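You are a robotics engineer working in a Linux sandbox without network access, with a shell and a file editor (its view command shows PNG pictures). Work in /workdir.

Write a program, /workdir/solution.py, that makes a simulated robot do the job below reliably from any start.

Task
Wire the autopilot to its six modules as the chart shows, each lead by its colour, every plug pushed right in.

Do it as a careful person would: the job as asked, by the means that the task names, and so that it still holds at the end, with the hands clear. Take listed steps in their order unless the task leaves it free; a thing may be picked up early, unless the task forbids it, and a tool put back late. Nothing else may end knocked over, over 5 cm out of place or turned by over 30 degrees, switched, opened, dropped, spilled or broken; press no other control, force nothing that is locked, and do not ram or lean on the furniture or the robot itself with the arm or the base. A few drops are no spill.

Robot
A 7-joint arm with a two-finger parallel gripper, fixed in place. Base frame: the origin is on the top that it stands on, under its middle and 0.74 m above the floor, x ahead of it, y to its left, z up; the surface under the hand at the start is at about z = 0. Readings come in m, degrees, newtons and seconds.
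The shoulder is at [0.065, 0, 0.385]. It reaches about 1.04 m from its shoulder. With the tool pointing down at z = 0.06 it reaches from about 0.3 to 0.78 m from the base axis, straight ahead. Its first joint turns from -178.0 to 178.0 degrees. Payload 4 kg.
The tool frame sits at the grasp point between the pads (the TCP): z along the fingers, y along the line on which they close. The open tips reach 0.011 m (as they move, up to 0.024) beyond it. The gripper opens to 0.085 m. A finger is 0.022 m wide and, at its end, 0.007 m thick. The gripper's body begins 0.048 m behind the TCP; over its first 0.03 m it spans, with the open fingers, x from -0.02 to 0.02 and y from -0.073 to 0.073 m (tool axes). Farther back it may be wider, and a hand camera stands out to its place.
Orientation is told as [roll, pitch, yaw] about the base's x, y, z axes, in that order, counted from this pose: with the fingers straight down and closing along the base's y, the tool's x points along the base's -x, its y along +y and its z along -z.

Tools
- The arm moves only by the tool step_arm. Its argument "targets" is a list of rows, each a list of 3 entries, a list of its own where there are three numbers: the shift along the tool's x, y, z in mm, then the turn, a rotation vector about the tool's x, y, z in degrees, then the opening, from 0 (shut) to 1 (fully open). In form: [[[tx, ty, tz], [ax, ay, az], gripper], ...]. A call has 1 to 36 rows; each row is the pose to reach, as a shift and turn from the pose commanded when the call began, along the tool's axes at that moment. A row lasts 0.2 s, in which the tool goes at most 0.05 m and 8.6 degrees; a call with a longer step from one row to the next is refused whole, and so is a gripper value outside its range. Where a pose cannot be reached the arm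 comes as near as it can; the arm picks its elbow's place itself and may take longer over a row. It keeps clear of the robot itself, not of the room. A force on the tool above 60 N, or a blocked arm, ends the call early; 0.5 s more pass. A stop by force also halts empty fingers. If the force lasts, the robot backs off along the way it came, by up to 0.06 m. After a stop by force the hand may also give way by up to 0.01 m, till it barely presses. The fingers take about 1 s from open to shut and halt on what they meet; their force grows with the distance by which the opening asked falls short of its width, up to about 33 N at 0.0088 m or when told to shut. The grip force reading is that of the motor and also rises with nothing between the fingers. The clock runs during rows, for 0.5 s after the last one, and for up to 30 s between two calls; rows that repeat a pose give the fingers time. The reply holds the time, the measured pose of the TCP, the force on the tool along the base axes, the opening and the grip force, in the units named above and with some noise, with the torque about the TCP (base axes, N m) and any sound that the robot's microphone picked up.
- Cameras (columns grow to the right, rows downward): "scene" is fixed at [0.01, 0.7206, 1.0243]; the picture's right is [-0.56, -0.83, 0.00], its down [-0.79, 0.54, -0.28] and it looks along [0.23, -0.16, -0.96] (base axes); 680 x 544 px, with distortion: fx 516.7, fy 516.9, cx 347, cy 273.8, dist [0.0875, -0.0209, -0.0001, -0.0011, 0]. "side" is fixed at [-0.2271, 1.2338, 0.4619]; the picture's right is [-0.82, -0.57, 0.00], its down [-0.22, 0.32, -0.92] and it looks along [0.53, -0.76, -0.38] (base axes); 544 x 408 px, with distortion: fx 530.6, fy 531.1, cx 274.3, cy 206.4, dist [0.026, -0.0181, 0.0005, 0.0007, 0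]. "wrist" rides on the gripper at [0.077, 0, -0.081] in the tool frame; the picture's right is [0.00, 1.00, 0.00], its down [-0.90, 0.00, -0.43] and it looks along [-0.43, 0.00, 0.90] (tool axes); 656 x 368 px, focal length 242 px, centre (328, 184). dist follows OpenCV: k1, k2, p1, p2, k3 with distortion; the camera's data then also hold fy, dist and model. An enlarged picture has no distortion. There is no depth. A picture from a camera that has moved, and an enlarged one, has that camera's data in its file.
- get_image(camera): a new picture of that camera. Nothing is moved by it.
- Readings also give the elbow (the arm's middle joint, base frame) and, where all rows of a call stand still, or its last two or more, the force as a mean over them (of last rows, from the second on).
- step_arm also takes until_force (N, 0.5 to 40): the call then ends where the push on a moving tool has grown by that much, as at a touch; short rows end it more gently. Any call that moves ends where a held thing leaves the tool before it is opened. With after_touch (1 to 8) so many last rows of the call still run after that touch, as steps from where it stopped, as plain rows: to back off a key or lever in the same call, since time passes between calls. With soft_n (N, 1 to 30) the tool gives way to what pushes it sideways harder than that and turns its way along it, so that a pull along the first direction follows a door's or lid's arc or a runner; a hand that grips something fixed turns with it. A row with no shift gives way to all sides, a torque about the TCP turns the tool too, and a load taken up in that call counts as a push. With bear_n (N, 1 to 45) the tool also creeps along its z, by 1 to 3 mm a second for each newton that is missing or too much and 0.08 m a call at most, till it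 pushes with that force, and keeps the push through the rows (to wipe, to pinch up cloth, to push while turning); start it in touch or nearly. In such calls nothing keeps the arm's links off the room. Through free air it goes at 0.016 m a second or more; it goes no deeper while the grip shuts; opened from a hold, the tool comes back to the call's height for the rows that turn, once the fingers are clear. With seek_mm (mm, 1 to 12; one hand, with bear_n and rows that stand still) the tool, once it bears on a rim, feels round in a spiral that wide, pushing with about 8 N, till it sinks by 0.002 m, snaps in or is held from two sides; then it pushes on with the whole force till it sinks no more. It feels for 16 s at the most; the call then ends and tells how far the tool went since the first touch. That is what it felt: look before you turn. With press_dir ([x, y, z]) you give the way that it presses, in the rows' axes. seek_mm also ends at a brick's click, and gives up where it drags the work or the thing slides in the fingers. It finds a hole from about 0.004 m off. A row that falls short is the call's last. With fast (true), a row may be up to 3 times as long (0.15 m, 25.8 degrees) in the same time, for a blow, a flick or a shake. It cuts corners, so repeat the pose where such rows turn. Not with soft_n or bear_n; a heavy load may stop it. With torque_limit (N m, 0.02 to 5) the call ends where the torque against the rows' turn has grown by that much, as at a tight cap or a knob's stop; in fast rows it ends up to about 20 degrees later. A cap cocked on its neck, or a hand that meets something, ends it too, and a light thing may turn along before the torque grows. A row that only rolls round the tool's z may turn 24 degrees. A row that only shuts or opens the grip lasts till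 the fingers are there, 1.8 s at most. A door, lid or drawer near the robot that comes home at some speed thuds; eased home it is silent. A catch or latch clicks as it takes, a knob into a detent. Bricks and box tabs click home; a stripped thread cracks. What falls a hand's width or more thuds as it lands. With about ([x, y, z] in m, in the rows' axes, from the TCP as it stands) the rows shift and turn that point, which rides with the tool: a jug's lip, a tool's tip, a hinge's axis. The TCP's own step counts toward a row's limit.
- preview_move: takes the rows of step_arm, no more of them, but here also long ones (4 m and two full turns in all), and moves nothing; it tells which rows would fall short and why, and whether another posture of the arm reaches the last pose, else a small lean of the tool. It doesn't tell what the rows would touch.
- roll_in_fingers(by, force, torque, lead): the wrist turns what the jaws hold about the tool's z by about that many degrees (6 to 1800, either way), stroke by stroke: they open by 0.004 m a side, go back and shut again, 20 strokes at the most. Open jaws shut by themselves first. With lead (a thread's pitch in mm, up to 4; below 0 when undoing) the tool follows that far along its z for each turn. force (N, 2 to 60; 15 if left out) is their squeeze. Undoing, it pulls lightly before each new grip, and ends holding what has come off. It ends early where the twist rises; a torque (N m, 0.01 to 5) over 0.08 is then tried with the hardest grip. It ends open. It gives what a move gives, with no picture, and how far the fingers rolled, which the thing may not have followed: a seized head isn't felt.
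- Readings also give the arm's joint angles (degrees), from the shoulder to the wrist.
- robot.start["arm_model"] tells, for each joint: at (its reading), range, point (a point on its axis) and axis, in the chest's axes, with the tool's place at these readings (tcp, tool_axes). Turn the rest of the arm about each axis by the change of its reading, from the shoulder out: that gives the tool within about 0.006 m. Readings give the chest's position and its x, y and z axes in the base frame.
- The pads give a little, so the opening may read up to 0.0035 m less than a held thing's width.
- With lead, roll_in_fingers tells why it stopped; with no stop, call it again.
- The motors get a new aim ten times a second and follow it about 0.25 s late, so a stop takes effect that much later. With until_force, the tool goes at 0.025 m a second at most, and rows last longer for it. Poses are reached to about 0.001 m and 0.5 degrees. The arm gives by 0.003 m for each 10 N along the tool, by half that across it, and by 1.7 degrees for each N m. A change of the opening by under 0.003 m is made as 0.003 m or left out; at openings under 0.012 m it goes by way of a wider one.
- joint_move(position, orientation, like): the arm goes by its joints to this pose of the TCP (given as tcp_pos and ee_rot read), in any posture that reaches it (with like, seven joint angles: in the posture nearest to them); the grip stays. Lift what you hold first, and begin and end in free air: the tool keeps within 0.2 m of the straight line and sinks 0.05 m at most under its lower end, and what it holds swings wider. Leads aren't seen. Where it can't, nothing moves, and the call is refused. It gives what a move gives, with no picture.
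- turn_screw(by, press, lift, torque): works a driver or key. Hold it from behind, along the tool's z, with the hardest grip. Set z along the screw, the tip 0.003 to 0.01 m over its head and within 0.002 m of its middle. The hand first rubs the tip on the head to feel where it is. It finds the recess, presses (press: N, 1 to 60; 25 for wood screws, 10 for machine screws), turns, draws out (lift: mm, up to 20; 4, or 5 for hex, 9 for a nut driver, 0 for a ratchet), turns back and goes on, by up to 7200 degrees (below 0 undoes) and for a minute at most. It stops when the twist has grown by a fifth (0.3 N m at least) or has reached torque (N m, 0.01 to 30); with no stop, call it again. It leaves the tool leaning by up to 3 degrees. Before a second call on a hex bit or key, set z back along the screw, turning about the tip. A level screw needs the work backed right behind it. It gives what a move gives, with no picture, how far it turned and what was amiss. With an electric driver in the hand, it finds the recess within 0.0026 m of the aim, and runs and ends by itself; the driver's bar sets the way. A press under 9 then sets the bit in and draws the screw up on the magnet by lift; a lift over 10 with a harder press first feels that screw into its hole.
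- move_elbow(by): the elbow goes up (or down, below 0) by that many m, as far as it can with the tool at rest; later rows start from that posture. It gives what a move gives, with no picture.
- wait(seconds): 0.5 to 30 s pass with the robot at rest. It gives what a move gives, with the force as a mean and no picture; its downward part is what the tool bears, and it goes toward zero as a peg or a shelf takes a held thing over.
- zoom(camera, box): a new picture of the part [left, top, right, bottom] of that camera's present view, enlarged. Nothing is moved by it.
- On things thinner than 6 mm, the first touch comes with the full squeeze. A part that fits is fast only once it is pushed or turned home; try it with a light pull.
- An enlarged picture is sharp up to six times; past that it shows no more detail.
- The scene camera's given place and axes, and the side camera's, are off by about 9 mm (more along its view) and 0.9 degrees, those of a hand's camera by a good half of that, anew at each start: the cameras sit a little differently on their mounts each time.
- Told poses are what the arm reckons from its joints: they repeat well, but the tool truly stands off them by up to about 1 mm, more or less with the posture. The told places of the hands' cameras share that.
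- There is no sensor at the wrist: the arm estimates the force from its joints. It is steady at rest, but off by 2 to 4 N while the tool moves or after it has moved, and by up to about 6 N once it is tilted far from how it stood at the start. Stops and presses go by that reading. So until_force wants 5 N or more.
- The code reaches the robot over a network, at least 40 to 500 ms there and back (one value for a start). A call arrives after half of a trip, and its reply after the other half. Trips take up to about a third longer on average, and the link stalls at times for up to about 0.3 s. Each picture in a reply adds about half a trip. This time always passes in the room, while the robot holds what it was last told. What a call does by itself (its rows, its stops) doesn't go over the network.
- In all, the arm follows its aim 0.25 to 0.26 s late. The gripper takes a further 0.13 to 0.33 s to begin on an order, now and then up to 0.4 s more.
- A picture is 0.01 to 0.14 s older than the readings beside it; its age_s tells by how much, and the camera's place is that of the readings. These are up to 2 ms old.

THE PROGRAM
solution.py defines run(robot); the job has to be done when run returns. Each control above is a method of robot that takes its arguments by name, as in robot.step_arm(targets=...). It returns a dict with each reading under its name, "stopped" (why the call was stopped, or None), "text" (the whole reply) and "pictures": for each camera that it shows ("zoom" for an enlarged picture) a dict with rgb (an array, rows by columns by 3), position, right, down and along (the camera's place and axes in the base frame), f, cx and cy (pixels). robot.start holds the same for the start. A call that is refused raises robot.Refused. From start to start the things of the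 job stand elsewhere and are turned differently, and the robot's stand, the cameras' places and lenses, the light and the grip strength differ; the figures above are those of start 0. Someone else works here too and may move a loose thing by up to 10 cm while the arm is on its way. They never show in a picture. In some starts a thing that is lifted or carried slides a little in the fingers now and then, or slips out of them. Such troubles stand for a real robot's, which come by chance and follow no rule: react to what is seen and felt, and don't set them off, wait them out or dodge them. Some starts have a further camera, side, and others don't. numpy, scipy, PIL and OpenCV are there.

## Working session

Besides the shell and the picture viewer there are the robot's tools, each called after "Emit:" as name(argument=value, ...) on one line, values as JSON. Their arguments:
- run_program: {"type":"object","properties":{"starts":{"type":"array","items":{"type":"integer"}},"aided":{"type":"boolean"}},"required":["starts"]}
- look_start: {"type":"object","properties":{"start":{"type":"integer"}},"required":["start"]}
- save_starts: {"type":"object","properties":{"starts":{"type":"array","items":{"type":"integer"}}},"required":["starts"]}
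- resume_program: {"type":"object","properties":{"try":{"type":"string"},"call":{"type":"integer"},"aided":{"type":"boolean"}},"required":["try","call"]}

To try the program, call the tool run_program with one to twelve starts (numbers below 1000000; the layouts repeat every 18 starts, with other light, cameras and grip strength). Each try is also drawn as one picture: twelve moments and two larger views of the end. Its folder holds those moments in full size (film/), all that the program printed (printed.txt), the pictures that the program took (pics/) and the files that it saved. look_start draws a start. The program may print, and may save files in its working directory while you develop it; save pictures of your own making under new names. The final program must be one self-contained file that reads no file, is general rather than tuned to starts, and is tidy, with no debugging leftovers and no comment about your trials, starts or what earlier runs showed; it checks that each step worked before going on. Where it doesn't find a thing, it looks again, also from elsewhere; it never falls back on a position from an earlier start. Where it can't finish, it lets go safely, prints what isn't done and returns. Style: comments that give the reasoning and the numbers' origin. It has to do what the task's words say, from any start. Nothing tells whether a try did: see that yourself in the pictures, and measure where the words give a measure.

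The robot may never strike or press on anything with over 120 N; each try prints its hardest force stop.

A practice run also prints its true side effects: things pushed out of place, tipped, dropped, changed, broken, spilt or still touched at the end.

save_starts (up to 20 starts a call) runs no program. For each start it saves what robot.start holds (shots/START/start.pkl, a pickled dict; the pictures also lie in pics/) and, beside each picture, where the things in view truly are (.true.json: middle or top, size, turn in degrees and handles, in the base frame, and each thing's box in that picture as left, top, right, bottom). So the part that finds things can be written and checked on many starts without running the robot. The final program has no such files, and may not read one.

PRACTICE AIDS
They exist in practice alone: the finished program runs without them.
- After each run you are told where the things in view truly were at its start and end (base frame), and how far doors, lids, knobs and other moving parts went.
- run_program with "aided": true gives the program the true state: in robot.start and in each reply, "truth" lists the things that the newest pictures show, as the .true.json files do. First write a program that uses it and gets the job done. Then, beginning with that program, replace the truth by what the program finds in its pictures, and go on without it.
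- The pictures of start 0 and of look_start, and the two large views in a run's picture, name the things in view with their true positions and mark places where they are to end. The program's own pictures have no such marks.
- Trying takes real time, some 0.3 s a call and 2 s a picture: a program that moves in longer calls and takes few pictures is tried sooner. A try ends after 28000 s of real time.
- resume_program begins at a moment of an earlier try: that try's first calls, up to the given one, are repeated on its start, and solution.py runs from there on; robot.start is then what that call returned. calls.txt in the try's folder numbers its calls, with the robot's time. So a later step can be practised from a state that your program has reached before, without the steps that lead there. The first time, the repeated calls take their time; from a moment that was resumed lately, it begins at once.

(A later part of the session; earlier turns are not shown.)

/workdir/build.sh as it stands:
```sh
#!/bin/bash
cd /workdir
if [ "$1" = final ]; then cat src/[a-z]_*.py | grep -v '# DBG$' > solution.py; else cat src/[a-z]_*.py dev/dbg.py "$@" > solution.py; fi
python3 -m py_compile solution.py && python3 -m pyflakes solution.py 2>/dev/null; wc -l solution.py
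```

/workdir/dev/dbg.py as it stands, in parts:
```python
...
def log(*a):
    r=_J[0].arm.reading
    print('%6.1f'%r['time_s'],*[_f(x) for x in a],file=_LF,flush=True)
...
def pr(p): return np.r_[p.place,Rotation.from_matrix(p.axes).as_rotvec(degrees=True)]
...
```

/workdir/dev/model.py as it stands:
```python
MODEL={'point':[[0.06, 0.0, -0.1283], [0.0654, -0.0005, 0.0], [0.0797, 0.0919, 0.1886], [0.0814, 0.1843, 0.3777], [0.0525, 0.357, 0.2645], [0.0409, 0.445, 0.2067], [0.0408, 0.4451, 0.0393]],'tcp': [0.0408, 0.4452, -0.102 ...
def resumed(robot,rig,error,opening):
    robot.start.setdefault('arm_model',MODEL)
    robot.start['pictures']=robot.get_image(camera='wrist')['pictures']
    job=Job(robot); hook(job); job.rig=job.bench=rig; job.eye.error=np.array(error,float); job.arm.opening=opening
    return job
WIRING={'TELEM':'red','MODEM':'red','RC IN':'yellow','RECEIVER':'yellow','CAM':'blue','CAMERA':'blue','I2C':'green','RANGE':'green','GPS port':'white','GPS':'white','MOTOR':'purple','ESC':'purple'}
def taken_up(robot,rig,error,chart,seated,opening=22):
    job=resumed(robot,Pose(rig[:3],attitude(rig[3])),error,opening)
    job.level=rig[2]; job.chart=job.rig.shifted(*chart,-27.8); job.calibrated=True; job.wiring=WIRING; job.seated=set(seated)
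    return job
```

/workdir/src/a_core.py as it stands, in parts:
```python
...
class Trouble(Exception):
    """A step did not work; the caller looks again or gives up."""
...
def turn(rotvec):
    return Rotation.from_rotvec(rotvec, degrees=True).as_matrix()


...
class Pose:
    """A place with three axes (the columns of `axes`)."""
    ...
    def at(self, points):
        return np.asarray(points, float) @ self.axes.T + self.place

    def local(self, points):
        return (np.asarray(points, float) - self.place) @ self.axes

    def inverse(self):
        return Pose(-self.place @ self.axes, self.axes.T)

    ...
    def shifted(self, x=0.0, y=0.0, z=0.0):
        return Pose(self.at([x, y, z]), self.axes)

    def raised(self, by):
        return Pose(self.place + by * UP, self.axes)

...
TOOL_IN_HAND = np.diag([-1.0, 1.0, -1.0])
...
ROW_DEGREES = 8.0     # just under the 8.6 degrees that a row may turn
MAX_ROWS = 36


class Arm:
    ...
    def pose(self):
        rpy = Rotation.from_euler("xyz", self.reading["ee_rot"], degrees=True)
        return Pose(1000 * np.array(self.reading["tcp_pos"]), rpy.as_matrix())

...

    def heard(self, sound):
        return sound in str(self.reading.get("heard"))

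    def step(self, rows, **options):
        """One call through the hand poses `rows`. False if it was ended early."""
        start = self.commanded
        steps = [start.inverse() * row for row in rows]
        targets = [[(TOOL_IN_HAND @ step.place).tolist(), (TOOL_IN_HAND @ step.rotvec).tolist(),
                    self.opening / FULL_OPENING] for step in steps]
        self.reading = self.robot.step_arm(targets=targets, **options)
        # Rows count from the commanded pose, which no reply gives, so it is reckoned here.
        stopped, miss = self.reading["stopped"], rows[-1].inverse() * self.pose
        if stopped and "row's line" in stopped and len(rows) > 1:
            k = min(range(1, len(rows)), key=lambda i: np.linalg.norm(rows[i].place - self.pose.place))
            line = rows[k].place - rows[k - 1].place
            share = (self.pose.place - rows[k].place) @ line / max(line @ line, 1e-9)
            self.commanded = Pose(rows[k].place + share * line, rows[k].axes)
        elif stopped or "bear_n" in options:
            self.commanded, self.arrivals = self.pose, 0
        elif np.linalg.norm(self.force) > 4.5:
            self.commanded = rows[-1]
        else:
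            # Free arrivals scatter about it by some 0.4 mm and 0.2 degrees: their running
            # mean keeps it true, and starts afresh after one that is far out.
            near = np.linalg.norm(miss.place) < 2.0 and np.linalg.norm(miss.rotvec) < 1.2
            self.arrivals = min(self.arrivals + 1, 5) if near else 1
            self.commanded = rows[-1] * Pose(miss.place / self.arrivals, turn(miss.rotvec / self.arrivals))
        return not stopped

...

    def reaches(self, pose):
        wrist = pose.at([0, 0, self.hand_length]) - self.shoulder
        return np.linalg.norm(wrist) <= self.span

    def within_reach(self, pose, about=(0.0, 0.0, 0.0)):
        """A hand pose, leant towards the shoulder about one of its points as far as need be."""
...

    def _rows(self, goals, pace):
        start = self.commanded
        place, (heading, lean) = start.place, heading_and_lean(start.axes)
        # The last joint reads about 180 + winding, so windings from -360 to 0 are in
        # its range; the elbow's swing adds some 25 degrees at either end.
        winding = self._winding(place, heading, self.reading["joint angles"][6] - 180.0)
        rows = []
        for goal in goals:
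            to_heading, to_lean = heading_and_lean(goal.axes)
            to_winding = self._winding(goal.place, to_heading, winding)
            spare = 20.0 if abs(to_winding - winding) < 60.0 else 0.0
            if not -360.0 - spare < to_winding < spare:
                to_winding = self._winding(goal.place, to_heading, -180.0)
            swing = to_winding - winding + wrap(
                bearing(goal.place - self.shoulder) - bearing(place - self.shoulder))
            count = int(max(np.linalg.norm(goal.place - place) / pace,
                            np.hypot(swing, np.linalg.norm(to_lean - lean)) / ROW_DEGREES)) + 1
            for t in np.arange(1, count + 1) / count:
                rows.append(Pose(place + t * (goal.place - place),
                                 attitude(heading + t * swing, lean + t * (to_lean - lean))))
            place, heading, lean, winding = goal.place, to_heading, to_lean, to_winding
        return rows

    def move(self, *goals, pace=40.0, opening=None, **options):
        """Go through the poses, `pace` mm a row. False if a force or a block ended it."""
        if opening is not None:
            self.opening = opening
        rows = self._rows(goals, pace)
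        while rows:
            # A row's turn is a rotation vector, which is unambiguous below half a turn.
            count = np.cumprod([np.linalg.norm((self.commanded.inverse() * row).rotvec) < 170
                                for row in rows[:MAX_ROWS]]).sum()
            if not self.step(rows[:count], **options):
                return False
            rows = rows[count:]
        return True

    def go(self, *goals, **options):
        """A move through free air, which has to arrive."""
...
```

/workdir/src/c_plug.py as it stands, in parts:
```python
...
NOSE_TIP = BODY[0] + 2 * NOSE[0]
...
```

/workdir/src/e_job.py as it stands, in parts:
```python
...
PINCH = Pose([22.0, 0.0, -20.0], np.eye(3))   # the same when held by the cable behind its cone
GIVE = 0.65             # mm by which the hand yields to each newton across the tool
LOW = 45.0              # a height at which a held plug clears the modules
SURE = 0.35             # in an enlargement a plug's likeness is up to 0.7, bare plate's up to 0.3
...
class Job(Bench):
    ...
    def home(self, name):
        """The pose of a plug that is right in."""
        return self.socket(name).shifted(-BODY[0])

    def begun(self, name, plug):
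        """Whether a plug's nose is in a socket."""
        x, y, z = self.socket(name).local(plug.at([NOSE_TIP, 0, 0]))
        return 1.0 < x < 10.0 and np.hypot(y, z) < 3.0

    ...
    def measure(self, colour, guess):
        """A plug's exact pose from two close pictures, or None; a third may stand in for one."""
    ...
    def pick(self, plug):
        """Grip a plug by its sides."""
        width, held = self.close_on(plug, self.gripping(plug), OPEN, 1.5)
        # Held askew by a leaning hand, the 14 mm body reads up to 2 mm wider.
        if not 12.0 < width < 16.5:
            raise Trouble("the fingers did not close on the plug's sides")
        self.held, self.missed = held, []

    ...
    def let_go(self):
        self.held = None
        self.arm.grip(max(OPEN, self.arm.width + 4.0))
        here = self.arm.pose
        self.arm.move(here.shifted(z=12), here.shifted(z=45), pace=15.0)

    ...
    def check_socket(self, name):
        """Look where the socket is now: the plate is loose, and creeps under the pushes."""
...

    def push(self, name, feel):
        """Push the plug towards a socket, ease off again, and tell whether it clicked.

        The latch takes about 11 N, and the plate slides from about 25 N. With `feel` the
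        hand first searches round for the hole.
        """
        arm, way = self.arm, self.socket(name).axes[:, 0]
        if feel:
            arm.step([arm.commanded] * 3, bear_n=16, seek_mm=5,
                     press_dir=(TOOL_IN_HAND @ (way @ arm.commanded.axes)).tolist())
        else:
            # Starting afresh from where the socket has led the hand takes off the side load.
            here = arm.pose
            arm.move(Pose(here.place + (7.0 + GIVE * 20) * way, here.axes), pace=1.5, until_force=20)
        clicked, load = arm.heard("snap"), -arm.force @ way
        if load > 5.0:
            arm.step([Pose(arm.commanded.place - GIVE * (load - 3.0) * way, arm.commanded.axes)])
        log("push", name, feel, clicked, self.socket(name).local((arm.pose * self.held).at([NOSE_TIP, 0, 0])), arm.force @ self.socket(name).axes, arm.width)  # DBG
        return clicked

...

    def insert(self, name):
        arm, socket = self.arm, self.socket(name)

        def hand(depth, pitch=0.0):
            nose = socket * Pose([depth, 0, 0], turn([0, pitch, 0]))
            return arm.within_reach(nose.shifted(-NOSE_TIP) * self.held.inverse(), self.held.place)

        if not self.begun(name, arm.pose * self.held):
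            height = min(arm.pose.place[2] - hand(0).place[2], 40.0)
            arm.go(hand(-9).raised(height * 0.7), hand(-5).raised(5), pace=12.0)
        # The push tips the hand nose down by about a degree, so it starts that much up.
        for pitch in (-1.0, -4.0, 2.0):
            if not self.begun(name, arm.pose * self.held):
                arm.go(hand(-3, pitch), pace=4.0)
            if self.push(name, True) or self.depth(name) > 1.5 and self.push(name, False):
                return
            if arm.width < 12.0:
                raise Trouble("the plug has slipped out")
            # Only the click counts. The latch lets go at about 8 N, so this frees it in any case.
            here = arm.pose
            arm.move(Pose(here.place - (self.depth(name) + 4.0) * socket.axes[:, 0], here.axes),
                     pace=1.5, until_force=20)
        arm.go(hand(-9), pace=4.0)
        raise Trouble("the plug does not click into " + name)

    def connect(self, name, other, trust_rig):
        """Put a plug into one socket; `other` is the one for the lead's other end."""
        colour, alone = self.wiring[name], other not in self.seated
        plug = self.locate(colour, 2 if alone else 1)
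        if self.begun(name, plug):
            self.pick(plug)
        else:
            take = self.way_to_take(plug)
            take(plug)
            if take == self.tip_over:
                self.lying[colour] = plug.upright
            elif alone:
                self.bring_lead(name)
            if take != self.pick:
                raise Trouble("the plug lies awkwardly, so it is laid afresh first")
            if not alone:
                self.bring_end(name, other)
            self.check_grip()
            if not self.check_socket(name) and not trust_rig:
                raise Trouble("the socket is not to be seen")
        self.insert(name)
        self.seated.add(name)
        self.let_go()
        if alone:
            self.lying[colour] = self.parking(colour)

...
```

Emit:
resume_program(try="017_start0", call=197)

```text
start 0: the program crashed; ended at 844 s after 160 calls; force stops 0; side effects: rig blue lead b is still touched; picture: runs/026_start0/film.png
truly, at the start (base frame, m): red signal lead middle [0.272, 0.828, 0.011]; red plug middle [0.391, 0.833, 0.014], turned 92.0 degrees; red plug middle [0.152, 0.825, 0.014], turned 92.0 degrees; yellow signal lead middle [0.291, 0.294, 0.011]; yellow plug middle [0.41, 0.298, 0.014], turned 92.0 degrees; yellow plug middle [0.171, 0.29, 0.014], turned 92.0 degrees; blue signal lead middle [0.275, 0.723, 0.011]; blue plug middle [0.395, 0.728, 0.014], turned 92.0 degrees; blue plug middle [0.156, 0.72, 0.014], turned 92.0 degrees; green signal lead middle [0.294, 0.189, 0.011]; green plug middle [0.414, 0.193, 0.014], turned 92.0 degrees; green plug middle [0.175, 0.185, 0.014], turned 92.0 degrees; white signal lead middle [0.292, 0.242, 0.011]; white plug middle [0.412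, 0.246, 0.014], turned 92.0 degrees; white plug middle [0.173, 0.238, 0.014], turned 92.0 degrees; purple signal lead middle [0.274, 0.776, 0.011]
truly, at the end (base frame, m): red signal lead middle [0.272, 0.829, 0.011]; red plug middle [0.391, 0.834, 0.014], turned 92.0 degrees; red plug middle [0.152, 0.826, 0.014], turned 91.0 degrees; yellow signal lead middle [0.307, 0.499, 0.025]; yellow plug middle [0.366, 0.558, 0.031], turned 93.0 degrees; yellow plug middle [0.335, 0.403, 0.031], turned -178.0 degrees; blue signal lead middle [0.251, 0.494, 0.023]; blue plug middle [0.225, 0.4, 0.031], turned 2.0 degrees; blue plug middle [0.347, 0.529, 0.032], turned -88.0 degrees; green signal lead middle [0.267, 0.528, 0.025]; green plug middle [0.368, 0.5, 0.031], turned 93.0 degrees; green plug middle [0.219, 0.623, 0.031], turned 2.0 degrees; white signal lead middle [0.309, 0.524, 0.027]; white plug middle [0.369, 0.472, 0.031], turned 91.0 degrees; white plug middle [0.329, 0.625, 0.031], turned 0.0 degrees; purple signal lead middle [0.274, 0.778, 0.011]
0.    0.    0. ]
  1 -8 True 10.3s [ 7.9 -0.1 -0.3  1.2  0.5 -0.6] [-9.   2.3  2. ] True
  1 -6 True 4.8s [ 7.7 -0.3 -0.2  0.3 -2.4 -0.4] [-8.7  1.2  2.4] True
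  1 -4 True 5.2s [ 8.4  0.  -0.3  0.5 -0.9 -0.2] [-7.9  1.6  1. ] True
  1 -2 True 6.9s [ 8.4 -0.2 -0.5  1.5  2.2 -0.5] [-9.3  1.4  2.5] True
  1 0 True 8.4s [ 8.7 -0.3 -0.3  1.   3.2 -0.5] [-7.7  1.5  1.8] True
RANGE held [  5.8   0.  -20.6   0.    0.    0. ]
  -1 -8 False 17.4s [ 4.9 -0.5  0.1  0.3 -5.4 -0.3] [-8.1  0.5 -0.7] False
  -1 -6 True 5.6s [ 8.7 -0.4  0.   0.4 -1.7  0.1] [-8.5  0.7  3.7] True
  -1 -4 True 8.4s [ 8.7 -0.3 -0.2  0.7 -1.2 -0.4] [-8.   1.4  2.8] True
  -1 -2 True 4.8s [ 8.9 -0.2 -0.3  0.7  0.9 -0.1] [-7.6  0.   3.2] True
  -1 0 True 8.6s [ 9.1 -0.2 -0.5  1.6  2.8 -0. ] [-7.6 -0.2  3. ] True
CAM held [  7.2  -0.  -22.4  -0.   -0.    0. ]
  0 -8 True 7.1s [ 7.1 -0.3 -1.3  0.1 -4.4  0.3] [-8.1  0.   1.3] True
  0 -6 True 5.6s [ 7.5 -0.5 -2.  -0.5 -1.3 -0. ] [-8.9  0.3  1.2] True
  0 -4 True 5.4s [ 7.9 -0.5 -1.8 -0.4  0.  -0.2] [-9.4  0.2  2. ] True
  0 -2 True 7.3s [ 8.2 -0.3 -1.8 -0.2  0.9  0.5] [-9.2  0.9  0. ] True
  0 0 True 5.0s [ 8.4 -0.3 -1.6 -0.3  4.3 -0.1] [-8.7 -0.9  1.7] True
CAM held [  6.7   0.  -22.4  -0.   -0.    0. ]
  1 -8 True 5.3s [ 8.7  0.2 -0.7 -0.6 -4.1 -0. ] [-7.7 -0.   1.2] True
  1 -6 True 4.0s [ 8.3  0.1 -0.9 -1.4 -0.9 -0. ] [-8.6 -0.5  1.8] True
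  1 -4 True 5.0s [ 8.5  0.3 -0.9 -0.8  1.1  0.6] [-8.7 -0.8  1. ] True
  1 -2 False 14.1s [ 5.3  0.3 -0.3 -0.7  5.6  0.6] [-8.9 -0.6  0.2] True
  1 0 False 14.7s [ 5.1  0.3 -0.2  0.   9.1 -0.1] [-9.3 -0.3  2. ] True
CAM held [  5.7  -0.  -22.4  -0.   -0.    0. ]
  -1 -8 True 6.4s [ 9.1 -0.2  0.4 -0.5 -3.7  0.1] [-8.7 -0.5  1.8] True
  -1 -6 False 6.8s [ 7.2 -0.   0.5 -1.9 -2.1  1.2] [-9.5 -1.2  1.1] True
  -1 -4 True 7.3s [ 9.  -0.2  0.1 -0.2 -2.3  1.3] [-8.4  0.8  1.8] True
  -1 -2 False 7.7s [ 7.5 -0.1 -0.3 -0.5  4.2 -0.1] [-9.9 -0.3  2.7] True
  -1 0 False 6.7s [ 5.2 -0.4 -0.1 -2.1  3.8  0.9] [-9.3 -0.3  1.5] True
Traceback (most recent call last):
  File "solution.py", line 1387, in run
    job.insert(name); job.let_go()
    ~~~~~~~~~~^^^^^^
  File "solution.py", line 1239, in insert
    raise Trouble("the plug does not click into " + name)
<run_path>.Trouble: the plug does not click into CAM
```

```bash
cd /workdir && head -8 runs/026_start0/printed.txt; tail -12 runs/026_start0/log.txt | cut -c1-200; tail -16 runs/026_start0/moves.txt | sed 's/q \[[^]]*\]//; s/; the commanded pose[^[]*//' | cut -c1-220
```

```text
RANGE held [  6.3   0.  -20.7   0.    0.    0. ]
  0 -8 True 10.3s [ 6.6  0.3 -0.3 -0.2 -3.2 -0.3] [-8.2  0.3  1.7] True
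  0 -6 True 6.4s [ 7.2 -0.  -0.3  0.9 -1.7  0. ] [-8.6  1.8  2.6] True
  0 -4 True 9.5s [ 7.6  0.2 -0.5  1.1  0.9 -1. ] [-8.   0.9  0.4] True
  0 -2 True 5.0s [ 7.6 -0.1 -0.7  0.2  2.1 -0.3] [-8.9  0.9  2.5] True
  0 0 True 9.1s [ 8.2 -0.3 -0.7  0.3  4.6 -0.8] [-8.8  1.3  0.5] True
RANGE held [  6.1   0.  -20.6   0.    0.    0. ]
  1 -8 True 10.3s [ 7.9 -0.1 -0.3  1.2  0.5 -0.6] [-9.   2.3  2. ] True
 600.5    shifts CAM {CAM:[-0.1 -0.5]}
 600.5 held w 14.00 [  5.5  -0.  -22.4   0.   -0.1   0. ] -> [  7.2  -0.  -22.4  -1.5  -0.1  -0. ] 0.73
 655.9    shifts CAM {CAM:[ 0.4 -0.4]}
 655.9 held w 14.00 [  5.5  -0.  -22.4   0.   -0.1   0. ] -> [  6.7   0.  -22.4  -0.   -0.1  -0. ] 0.71
 724.9    shifts CAM {CAM:[0.6 0.4]}
 724.9 held w 14.00 [  5.5  -0.  -22.4   0.   -0.1   0. ] -> [  5.7  -0.  -22.4  -0.   -0.1  -0. ] 0.66
 792.5 push CAM True False [ 7.5 -0.1 -0.3] [ 2.8  0.7 -1.1] 14.00
 796.2 push CAM False False [ 7.6 -0.  -0.5] [-3.  -0.8  1.5] 14.00
 814.3 push CAM True False [ 7.6 -0.2 -2.7] [ 4.9  1.7 -0.8] 14.00
 818.0 push CAM False False [ 7.4 -0.1 -3.1] [-1.7 -1.6  2.6] 14.00
 837.5 push CAM True False [ 4.6 -0.6 -1.3] [ 0.1 -1.6  1.9] 14.00
 840.9 push CAM False False [ 5.3  0.2 -1.4] [-3.2 -2.3  2.5] 14.00
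 783.7  1.0s  2 rows miss [-0.7  0.8 -0.5] at [343.5 529.5  57.6] h 2.3 t 0.1 F [-0.6  0.2  0. ] w 14.0   
 784.8  1.1s  2 rows miss [-0.6 -0.5  0. ] at [345.2 528.3  52.7] h 2.3 t 0.9 F [0.3 0.5 2.3] w 14.0   
 791.6  6.8s  3 rows miss [13.5  0.7  2.1] at [359.1 529.3  54.8] h 2.3 t 5.8 F [-10.    0.7   2.7] w 14.0   stopped in row 3: it sank and bears again, or is held from two sides[0.0063, 0.0002, 0.0017] stopped in row 3: 
 792.5  0.9s  1 rows miss [ 4.2  0.2 -0.1] at [358.8 529.3  54.7] h 2.2 t 5.3 F [ 2.8  0.8 -1.1] w 14.0   
 796.2  3.7s 14 rows miss [-19.5  -0.7   0.2] at [359.3 529.4  54.9] h 2.6 t 6.3 F [-3.  -0.9  1.5] w 14.0   stopped in row 14: the force on the tool changed by as much as was asked
 798.4  2.2s  8 rows miss [11.1  0.3 -0.2] at [358.8 529.3  54.7] h 2.3 t 5.5 F [11.1  5.  -5.2] w 14.0   
 813.4 15.0s  3 rows miss [16.   1.1  0.7] at [363.7 530.1  55.6] h 1.7 t 16.0 F [-10.    0.1   0.7] w 14.0   stopped in row 3: it sank and bears again, or is held from two sides[0.0038, 0.0006, 0.0006] stopped in row 3:
 814.3  0.9s  1 rows miss [ 4.2  0.2 -0.1] at [363.4 530.1  55.5] h 1.7 t 15.5 F [ 4.8  1.9 -0.8] w 14.0   
 818.0  3.7s 17 rows miss [-19.3  -0.6   0.1] at [364.1 530.3  55.6] h 2.1 t 17.3 F [-1.6 -1.7  2.6] w 14.0   stopped in row 15: the force on the tool changed by as much as was asked
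 820.3  2.3s  8 rows miss [2.3 0.  1.3] at [355.  529.9  56.9] h 2.5 t 19.5 F [ 0.2 -1.6  4. ] w 14.0   
 821.6  1.3s  3 rows miss [-1.9  0.4 -0.4] at [345.1 529.2  53.5] h 2.3 t 1.7 F [0.1 0.1 0.8] w 14.0   
 836.7 15.1s  3 rows miss [15.3  0.9  1.6] at [361.3 529.9  55.3] h 2.4 t 10.2 F [-9.8 -1.4  1.3] w 14.0   stopped in row 3: it sank and bears again, or is held from two sides[0.0061, 0.0, 0.0023] stopped in row 3: it sa
 837.5  0.8s  1 rows miss [ 1.1 -0.5  0. ] at [357.9 529.2  55.3] h 2.4 t 10.0 F [ 0.2 -1.6  1.9] w 14.0   
 840.9  3.4s 14 rows miss [-18.9   0.3   0.2] at [359.  530.3  55.5] h 2.4 t 11.0 F [-3.1 -2.4  2.5] w 14.0   stopped in row 13: the force on the tool changed by as much as was asked
 842.9  2.0s  7 rows miss [ 0.3  1.5 -0.8] at [350.  531.4  54.7] h 2.3 t 11.2 F [2.3 0.3 1. ] w 14.0   
 844.2  1.3s  3 rows miss [ 0.2  0.1 -0.1] at [340.4 528.7  53. ] h 2.4 t 0.1 F [ 0.9 -0.6  2.6] w 14.0   
```

```bash
cd /workdir && python3 - <<'EOF'
def sub(f,a,b,n=1):
    s=open(f).read(); assert s.count(a)==n,(f,a,s.count(a)); open(f,'w').write(s.replace(a,b))
def between(f,a,b,new):
    s=open(f).read(); i=s.index(a); j=s.index(b,i); open(f,'w').write(s[:i]+new+s[j:])
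f='src/a_core.py'
sub(f,'''elif stopped or "bear_n" in options:''','elif stopped:')
sub(f,'self._rows(','self.rows('); sub(f,'def _rows(self, goals, pace):\n','def rows(self, goals, pace):\n        """Short steps through some poses, turning the way that the last joint allows."""\n')
sub(f,'''MAX_ROWS = 36
''','''MAX_ROWS = 36
GIVE = 0.65           # mm by which the hand yields to each newton across the tool
''')
sub(f,'''    def heard(self, sound):
        return sound in str(self.reading.get("heard"))

''','')
sub(f,'''    def reaches(self, pose):''','''    def bear(self, rows, way, **options):
        """Push along `way` through the rows and ease off again. True if something clicked."""
        sprung = self.step(rows, press_dir=(TOOL_IN_HAND @ (way @ self.commanded.axes)).tolist(), **options)
        heard = str(self.reading.get("heard"))
        if sprung:
            # A push that is stopped takes its load off by itself.
            back = GIVE * max(-self.force @ way - 3.0, 0.0) * way
            self.step([Pose(self.commanded.place - back, self.commanded.axes)])
        self.commanded, self.arrivals = self.pose, 0
        return "snap" in heard + str(self.reading.get("heard"))

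    def reaches(self, pose):''')
f='src/e_job.py'
sub(f,'''GIVE = 0.65             # mm by which the hand yields to each newton across the tool
''','''PUSH = 16.0             # newtons: the latch takes about 11, and the plate slides from about 25
''')
between(f,'''    def push(self, name, feel):''','''    def connect(self''','''    def insert(self, name):
        """Push the held plug home. Only the latch's click counts as proof."""
        arm, socket = self.arm, self.socket(name)
        nose, way = self.held.shifted(NOSE_TIP), socket.axes[:, 0]

        def hand(tip, pitch=0.0):
            """The hand's pose for a place of the nose in the socket's frame; nose down is positive."""
            return arm.within_reach(socket * Pose(tip, turn([0, pitch, 0])) * nose.inverse(), nose.place)

        def tip():
            return socket.local(arm.pose.at(nose.place))

        def report(*a): log("push", name, *a, pr(socket.inverse() * arm.pose * nose), arm.force @ socket.axes, arm.width)  # DBG
        if not self.begun(name, arm.pose * self.held):
            arm.go(hand([-9, 0, min(0.7 * tip()[2], 28.0)]), hand([-5, 0, 5], -4.5), pace=12.0)
        # In feeling for the hole the hand gives way and tips nose down by some 4 degrees,
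        # which would wedge the plug, so it starts that much up.
        for start in (-4.5, -7.0, -2.0):
            if not self.begun(name, arm.pose * self.held):
                arm.go(hand([-3, 0, 0], start), pace=4.0)
                if arm.bear([arm.commanded] * 3, way, bear_n=PUSH, seek_mm=5):
                    report("seek", start, True)  # DBG
                    return
                report("seek", start, False)  # DBG
            # A plug that is wedged all the same comes free when it is rocked.
            for pitch in (-2.5, -5.5, -8.5, 1.5):
                if tip()[0] < 1.5 or arm.width < 12.0:
                    break
                rows = arm.rows([hand(tip(), pitch)], 5.0)
                if arm.bear(rows + rows[-1:] * 10, way, bear_n=PUSH):
                    report("rock", pitch, True)  # DBG
                    return
                report("rock", pitch, False)  # DBG
            if arm.width < 12.0:
                raise Trouble("the plug has slipped out")
            # The latch lets go at about 8 N, so this frees the plug in any case.
            arm.move(hand(tip(), -1.0), hand([-14, *tip()[1:]]), pace=2.0, until_force=20)
        raise Trouble("the plug does not click into " + name)

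''')
EOF
cat > dev/e10.py <<'EOF'
def run(robot):
    job=taken_up(robot,[283.1,508.6,30.7,2.2],[-0.2,-2.6,1.2,0.4,0.2,-0.1],(188,-16),[])
    arm=job.arm; rs=np.random.default_rng(1)
    for name in ('RANGE','CAM','RECEIVER','GPS port'):
        colour=job.wiring[name]
        plug=job.measure(colour,job.home(name))
        job.on_plate=lambda p: False
        job.pick(Pose(plug.place,job.socket(name).axes)); del job.on_plate
        h=job.held
        def hand(depth): return job.socket(name).shifted(depth-NOSE_TIP)*h.inverse()
        job.insert(name)
        for dp,dz,dy in ((0,0,0),(5,0,0),(-5,0,0),(0,2,1.5),(4,-2,-1.5),(8,0,0)):
            arm.move(hand(-14),pace=2.0); arm.go(hand(-34).raised(22)); job.check_socket(name)
            job.held=h*Pose([0,dy,dz],turn([0,-dp,0])); log('---',dp,dz,dy)
            try: job.insert(name)
            except Trouble as e: log(e)
        job.let_go()
EOF
./build.sh dev/model.py dev/e10.py
```

```text
1385 solution.py
```

Emit:
resume_program(try="017_start0", call=197)

```text
start 0: the program ran to its end; ended at 1043 s after 288 calls; force stops 0; side effects: none; picture: runs/027_start0/film.png
truly, at the start (base frame, m): red signal lead middle [0.272, 0.828, 0.011]; red plug middle [0.391, 0.833, 0.014], turned 92.0 degrees; red plug middle [0.152, 0.825, 0.014], turned 92.0 degrees; yellow signal lead middle [0.291, 0.294, 0.011]; yellow plug middle [0.41, 0.298, 0.014], turned 92.0 degrees; yellow plug middle [0.171, 0.29, 0.014], turned 92.0 degrees; blue signal lead middle [0.275, 0.723, 0.011]; blue plug middle [0.395, 0.728, 0.014], turned 92.0 degrees; blue plug middle [0.156, 0.72, 0.014], turned 92.0 degrees; green signal lead middle [0.294, 0.189, 0.011]; green plug middle [0.414, 0.193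, 0.014], turned 92.0 degrees; green plug middle [0.175, 0.185, 0.014], turned 92.0 degrees; white signal lead middle [0.292, 0.242, 0.011]; white plug middle [0.412, 0.246, 0.014], turned 92.0 degrees; white plug middle [0.173, 0.238, 0.014], turned 92.0 degrees; purple signal lead middle [0.274, 0.776, 0.011]
truly, at the end (base frame, m): red signal lead middle [0.273, 0.829, 0.011]; red plug middle [0.392, 0.834, 0.014], turned 93.0 degrees; red plug middle [0.153, 0.825, 0.014], turned 91.0 degrees; yellow signal lead middle [0.305, 0.496, 0.026]; yellow plug middle [0.365, 0.557, 0.031], turned 94.0 degrees; yellow plug middle [0.335, 0.401, 0.031], turned -175.0 degrees; blue signal lead middle [0.266, 0.492, 0.023]; blue plug middle [0.226, 0.397, 0.031], turned 2.0 degrees; blue plug middle [0.366, 0.528, 0.031], turned -88.0 degrees; green signal lead middle [0.266, 0.525, 0.025]; green plug middle [0.367, 0.5, 0.031], turned 91.0 degrees; green plug middle [0.217, 0.619, 0.031], turned 2.0 degrees; white signal lead middle [0.312, 0.518, 0.027]; white plug middle [0.368, 0.47, 0.032], turned 92.0 degrees; white plug middle [0.327, 0.623, 0.031], turned 1.0 degrees; purple signal lead middle [0.275, 0.776, 0.011]
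```

```bash
cd /workdir && grep -v shifts runs/027_start0/log.txt | cut -c1-130
```

```text
 362.0    likeness 0.71 0 0
 362.0 plug green [-63.8 108.6  -0.4   1.   -1.3  90.2] 1.50
 369.1 grip 14.00 lean 0.00 [  4.9   0.1 -20.    0.1   0.1  -0.1] [-0.5  1.1  2.5]
 372.8 push RANGE rock -2.50 False [ 7.9 -1.1 -0.5  0.1 -2.4 -0.4] [0.7 1.4 1.7] 14.00
 376.5 push RANGE rock -5.50 False [ 8.  -1.2 -0.2 -0.1 -5.5  0.4] [0.2 2.  1.9] 14.00
 380.2 push RANGE rock -8.50 False [ 7.8 -1.1 -0.2 -0.  -8.6 -0.1] [0.7 0.8 0.3] 14.00
 384.1 push RANGE rock 1.50 False [ 8.8 -1.2 -0.4 -0.2  1.5 -0.1] [2.2 0.7 1.5] 14.00
 392.8 push RANGE seek -7.00 True [ 8.7 -0.9 -0.4  0.4 -2.1  0.2] [-9.   0.8  2.9] 14.00
 396.8 --- 0 0 0
 404.4 push RANGE seek -4.50 True [ 7.4 -0.1 -0.4  0.5 -1.   0. ] [-8.   2.3  1. ] 14.00
 408.2 --- 5 0 0
 420.4 push RANGE seek -4.50 True [ 7.1 -0.5  0.6  0.4 -0.3 -1. ] [-8.3  0.7  2.6] 14.00
 424.4 --- -5 0 0
 445.6 push RANGE seek -4.50 False [ 0.7 -0.5 -2.4  0.8 -3.5 -0.2] [-0.9  0.1 -4.8] 14.00
 467.6 push RANGE seek -7.00 False [ 2.9 -2.1 -2.6  0.8 -6.1  0.5] [ 0.2  4.7 -2.3] 14.00
 471.4 push RANGE rock -2.50 False [ 2.9 -5.9 -0.1 -0.2 -3.  -0.3] [-2.2  0.4 -0.2] 14.00
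 475.1 push RANGE rock -5.50 False [ 3.3 -5.5  0.2  0.2 -5.5  0.1] [-2.3  0.4  0.3] 14.00
 478.7 push RANGE rock -8.50 False [ 3.3 -5.7 -0.2 -0.2 -8.4 -0.1] [-2.   0.7 -1.2] 14.00
 482.6 push RANGE rock 1.50 False [ 3.1 -5.2 -0.3 -0.   1.5  0.1] [-2.4 -0.3  0.3] 14.00
 491.8 push RANGE seek -2.00 True [10.5 -0.6 -3.1  0.3  5.7 -0.2] [-10.8   0.4   1.8] 14.00
 495.9 --- 0 2 1.50
 517.1 push RANGE seek -4.50 False [ 1.2  6.3  2.   0.9 -3.5 -0.4] [-4.5 -0.4 -1.9] 14.00
 539.5 push RANGE seek -7.00 False [ 3.7  2.1  0.2 -1.3 -4.7 -0.6] [  1.1  -6.4 -12.3] 14.00
 543.2 push RANGE rock -2.50 True [ 8.   2.4  0.6 -0.2 -2.3  0.3] [ -3.7  -6.  -11.1] 14.00
 547.0 --- 4 -2 -1.50
 557.4 push RANGE seek -4.50 True [ 7.3 -1.3 -0.5 -0.1 -2.4 -0.2] [-9.3 -1.4  1.6] 14.00
 561.1 --- 8 0 0
 574.8 push RANGE seek -4.50 False [ 4.3 -0.4  2.   0.5  3.   0.4] [-8.7  0.4  1.5] 14.00
 578.5 push RANGE rock -2.50 True [ 7.6 -0.5  2.   0.3 -2.7 -0. ] [ 1.8  0.  -1.6] 14.00
 592.1    likeness 0.76 0 0
 592.1 plug blue [77.5 14.8  0.2 -0.5  0.1 -0.1] 0.52
 598.7 grip 14.00 lean 0.00 [  4.7  -0.5 -22.1  -0.2  -0.1  -0.1] [-0.4  0.1  4. ]
 602.4 push CAM rock -2.50 False [ 7.8  0.5 -0.7 -0.2 -1.5  0.5] [-7.8 -1.9  5.2] 14.00
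 606.1 push CAM rock -5.50 False [ 7.9  0.6 -0.3 -0.2 -5.6 -0.2] [-8.7 -2.7  5.5] 14.00
 609.8 push CAM rock -8.50 False [ 7.6  0.8 -0.3  0.3 -8.6  0.1] [-7.5  0.1  5.1] 14.00
 613.7 push CAM rock 1.50 False [ 8.3  0.9 -0.8  0.1  1.3 -0.2] [-8.1 -1.7  4.7] 14.00
 636.3 push CAM seek -7.00 False [ 5.1  0.4 -1.1 -0.9 -5.7 -0.2] [-2.6  5.8 -0.5] 14.00
 640.0 push CAM rock -2.50 True [ 9.   0.1 -1.  -0.2 -2.   0.1] [-8.1  0.7  0.4] 14.00
 644.1 --- 0 0 0
 650.9 push CAM seek -4.50 True [ 7.3  0.2 -1.2 -0.7 -0.3  0.1] [-9.3 -1.   2.2] 14.00
 654.6 --- 5 0 0
 664.0 push CAM seek -4.50 True [ 7.7 -0.6  0.1 -1.4 -0.4  0.8] [-8.6 -1.   2.3] 14.00
 667.9 --- -5 0 0
 689.0 push CAM seek -4.50 False [ 3.3 -0.1 -4.3 -2.3 -2.9  0.5] [ -4.4  -1.4 -10.8] 14.00
 692.7 push CAM rock -2.50 False [ 3.9  0.4 -4.3  0.3 -2.2 -0.2] [ -6.5  -1.3 -10.2] 14.00
 696.4 push CAM rock -5.50 False [ 5.2  0.1 -4.4 -0.2 -5.3  0.2] [-7.2 -2.2 -9.7] 14.00
 700.1 push CAM rock -8.50 False [ 5.3  0.5 -4.1 -0.1 -8.6  0.1] [ -5.4  -0.2 -10.9] 14.00
 704.0 push CAM rock 1.50 False [ 6.   0.3 -4.   0.2  1.2 -0.2] [ -5.6  -0.2 -13.3] 14.00
 714.6 push CAM seek -7.00 True [ 9.6  0.1  0.8 -0.8 -3.2  1.5] [-9.3  0.7  1.8] 14.00
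 718.4 --- 0 2 1.50
 727.5 push CAM seek -4.50 True [ 9.1  1.1  3.5  0.5 -2.1  0.3] [-7.6  0.6  2.3] 14.00
 731.5 --- 4 -2 -1.50
 744.1 push CAM seek -4.50 False [ 7.3 -1.1  0.2 -0.   0.9  0.4] [-10.1   0.2   2.4] 14.00
 747.8 push CAM rock -2.50 False [ 8.2 -1.2  0.5  0.  -2.1  0.1] [-7.8 -1.8  3.7] 14.00
 751.5 push CAM rock -5.50 True [ 9.7 -1.   0.6 -0.  -5.2 -0.1] [-5.4 -1.2  1.5] 14.00
 755.4 --- 8 0 0
 769.7 push CAM seek -4.50 False [ 5.   0.   3.5  0.3 -1.8 -0.1] [-9.8  0.1  3.8] 14.00
 773.4 push CAM rock -2.50 False [ 5.1  0.1  3.5 -0.2 -2.1  0.1] [-6.4 -1.8  5.3] 14.00
 777.1 push CAM rock -5.50 False [ 5.6  0.1  3.8 -0.1 -5.3  0.3] [-6.7 -0.9  3.5] 14.00
 780.8 push CAM rock -8.50 True [ 8.8  0.2  3.8 -0.1 -8.6  0.1] [-9.3  0.3  3.5] 14.00
 789.3    likeness 0.78 0 0
 789.3 plug yellow [  46.1 -108.1    1.2    0.3    0.2  -89.4] 0.29
 795.9 grip 14.00 lean 0.00 [  4.6  -0.4 -20.1   0.    0.1   0. ] [0.6 0.6 2.9]
 799.6 push RECEIVER rock -2.50 False [ 7.2  1.   1.7  0.3 -1.6  0.2] [-8.1  0.2  0.8] 14.00
 803.3 push RECEIVER rock -5.50 False [ 7.3  1.1  2.1 -0.2 -5.8 -0.1] [-4.4 -1.2  1. ] 14.00
 807.0 push RECEIVER rock -8.50 False [ 7.1  1.1  2.5  0.  -8.2  0.2] [-6.  -1.1  2.9] 14.00
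 810.9 push RECEIVER rock 1.50 False [ 8.2  0.9  1.7  0.   0.8 -0. ] [-6.  -1.5  0.5] 14.00
 823.5 push RECEIVER seek -7.00 True [ 8.1  0.9  1.3 -0.3 -2.3  0.2] [-8.6  1.5  1.9] 14.00
 827.3 --- 0 0 0
 834.8 push RECEIVER seek -4.50 True [ 7.6 -0.4  0.8  0.6  0.6  0.1] [-9.3 -0.1  0.8] 14.00
 838.5 --- 5 0 0
 850.9 push RECEIVER seek -4.50 True [ 7.4  0.1  1.7 -0.2  1.7 -1. ] [-8.9 -1.1  0.9] 14.00
 854.8 --- -5 0 0
 869.2 push RECEIVER seek -4.50 False [ 4.2 -0.3 -0.9  0.   0.9 -0. ] [-8.9  0.7  2.7] 14.00
 872.9 push RECEIVER rock -2.50 False [ 4.6 -0.1 -0.8  0.1 -1.7  0.2] [-6.1  2.  -1.7] 14.00
 876.7 push RECEIVER rock -5.50 False [ 4.7 -0.2 -0.7 -0.1 -5.5 -0.1] [-5.4  2.  -1. ] 14.00
 880.4 push RECEIVER rock -8.50 False [ 4.5 -0.2 -0.3  0.1 -8.3  0. ] [-6.4  0.8  0. ] 14.00
 884.3 push RECEIVER rock 1.50 True [ 7.8 -0.4 -0.7 -0.2  0.9 -0.1] [-6.2  0.8  1.1] 14.00
 888.0 --- 0 2 1.50
 896.8 push RECEIVER seek -4.50 True [7.7 1.7 2.3 0.7 0.2 0.5] [-7.9  0.8  0.8] 14.00
 900.5 --- 4 -2 -1.50
 910.2 push RECEIVER seek -4.50 True [ 7.6 -1.4 -0.5  0.9 -1.1  0.2] [-8.4  0.4 -0.1] 14.00
 914.1 --- 8 0 0
 921.5 push RECEIVER seek -4.50 True [ 7.8 -0.4  2.1  0.4 -0.8  0.3] [-8.  -0.   1.5] 14.00
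 931.5    likeness 0.50 0 0
 931.5 plug white [ 77.6 -43.1   0.7   0.2  -6.1  -0.2] 6.13
 939.1 grip 14.00 lean 0.00 [  4.5  -0.3 -21.6  -0.2   0.    0.1] [-0.3 -1.6  5.4]
 943.0 push GPS port rock -2.50 False [ 7.5  0.5  0.  -0.4 -1.8  0.2] [-6.6 -3.4  5.1] 14.00
 946.7 push GPS port rock -5.50 False [ 7.6  0.5  0.4  0.3 -5.5  0.1] [-6.3 -1.6  3.2] 14.00
 950.4 push GPS port rock -8.50 False [ 7.3  0.4  0.7  0.2 -8.8 -0.2] [-4.3 -2.1  1.6] 14.00
 954.3 push GPS port rock 1.50 False [ 8.2  0.6 -0.2 -0.2  1.5  0. ] [-6.1 -0.4  0.5] 14.00
 964.7 push GPS port seek -7.00 True [ 8.1  0.5  0.1 -0.6 -2.3  1.5] [-8.5 -1.   3.5] 14.00
 968.6 --- 0 0 0
 978.7 push GPS port seek -4.50 True [ 8.  -0.4 -0.3  0.6 -0.5  0.2] [-7.4 -1.4  4.5] 14.00
 982.4 --- 5 0 0
 991.9 push GPS port seek -4.50 True [ 7.  -0.4  1.2  0.2 -1.4 -0.1] [-8.3 -1.1  3.4] 14.00
 996.0 --- -5 0 0
1005.9 push GPS port seek -4.50 True [ 7.9 -0.2 -1.4 -0.3 -0.1  0.3] [-8.5 -1.6  1.3] 14.00
1009.7 --- 0 2 1.50
1016.5 push GPS port seek -4.50 True [ 7.9  1.3  1.6 -0.2 -0.9  0.2] [-7.2 -0.4  2.8] 14.00
1020.3 --- 4 -2 -1.50
1028.5 push GPS port seek -4.50 True [ 8.5 -1.6 -1.4 -1.2 -1.4  0.3] [-9.2 -1.4  2.5] 14.00
1032.5 --- 8 0 0
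1040.0 push GPS port seek -4.50 True [ 8.2 -0.4  1.2 -0.1 -0.8 -0.1] [-8.3 -0.6  3.7] 14.00
```

```bash
cd /workdir && ./build.sh && ls runs | tail -3 && sed -n '/def connect/,/def wire(/p' src/e_job.py
```

```text
1357 solution.py
025_start20
026_start0
027_start0
    def connect(self, name, other, trust_rig):
        """Put a plug into one socket; `other` is the one for the lead's other end."""
        colour, alone = self.wiring[name], other not in self.seated
        plug = self.locate(colour, 2 if alone else 1)
        if self.begun(name, plug):
            self.pick(plug)
        else:
            take = self.way_to_take(plug)
            take(plug)
            if take == self.tip_over:
                self.lying[colour] = plug.upright
            elif alone:
                self.bring_lead(name)
            if take != self.pick:
                raise Trouble("the plug lies awkwardly, so it is laid afresh first")
            if not alone:
                self.bring_end(name, other)
            self.check_grip()
            if not self.check_socket(name) and not trust_rig:
                raise Trouble("the socket is not to be seen")
        self.insert(name)
        self.seated.add(name)
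        self.let_go()
        if alone:
            self.lying[colour] = self.parking(colour)

    def wire(self, name, other):
```

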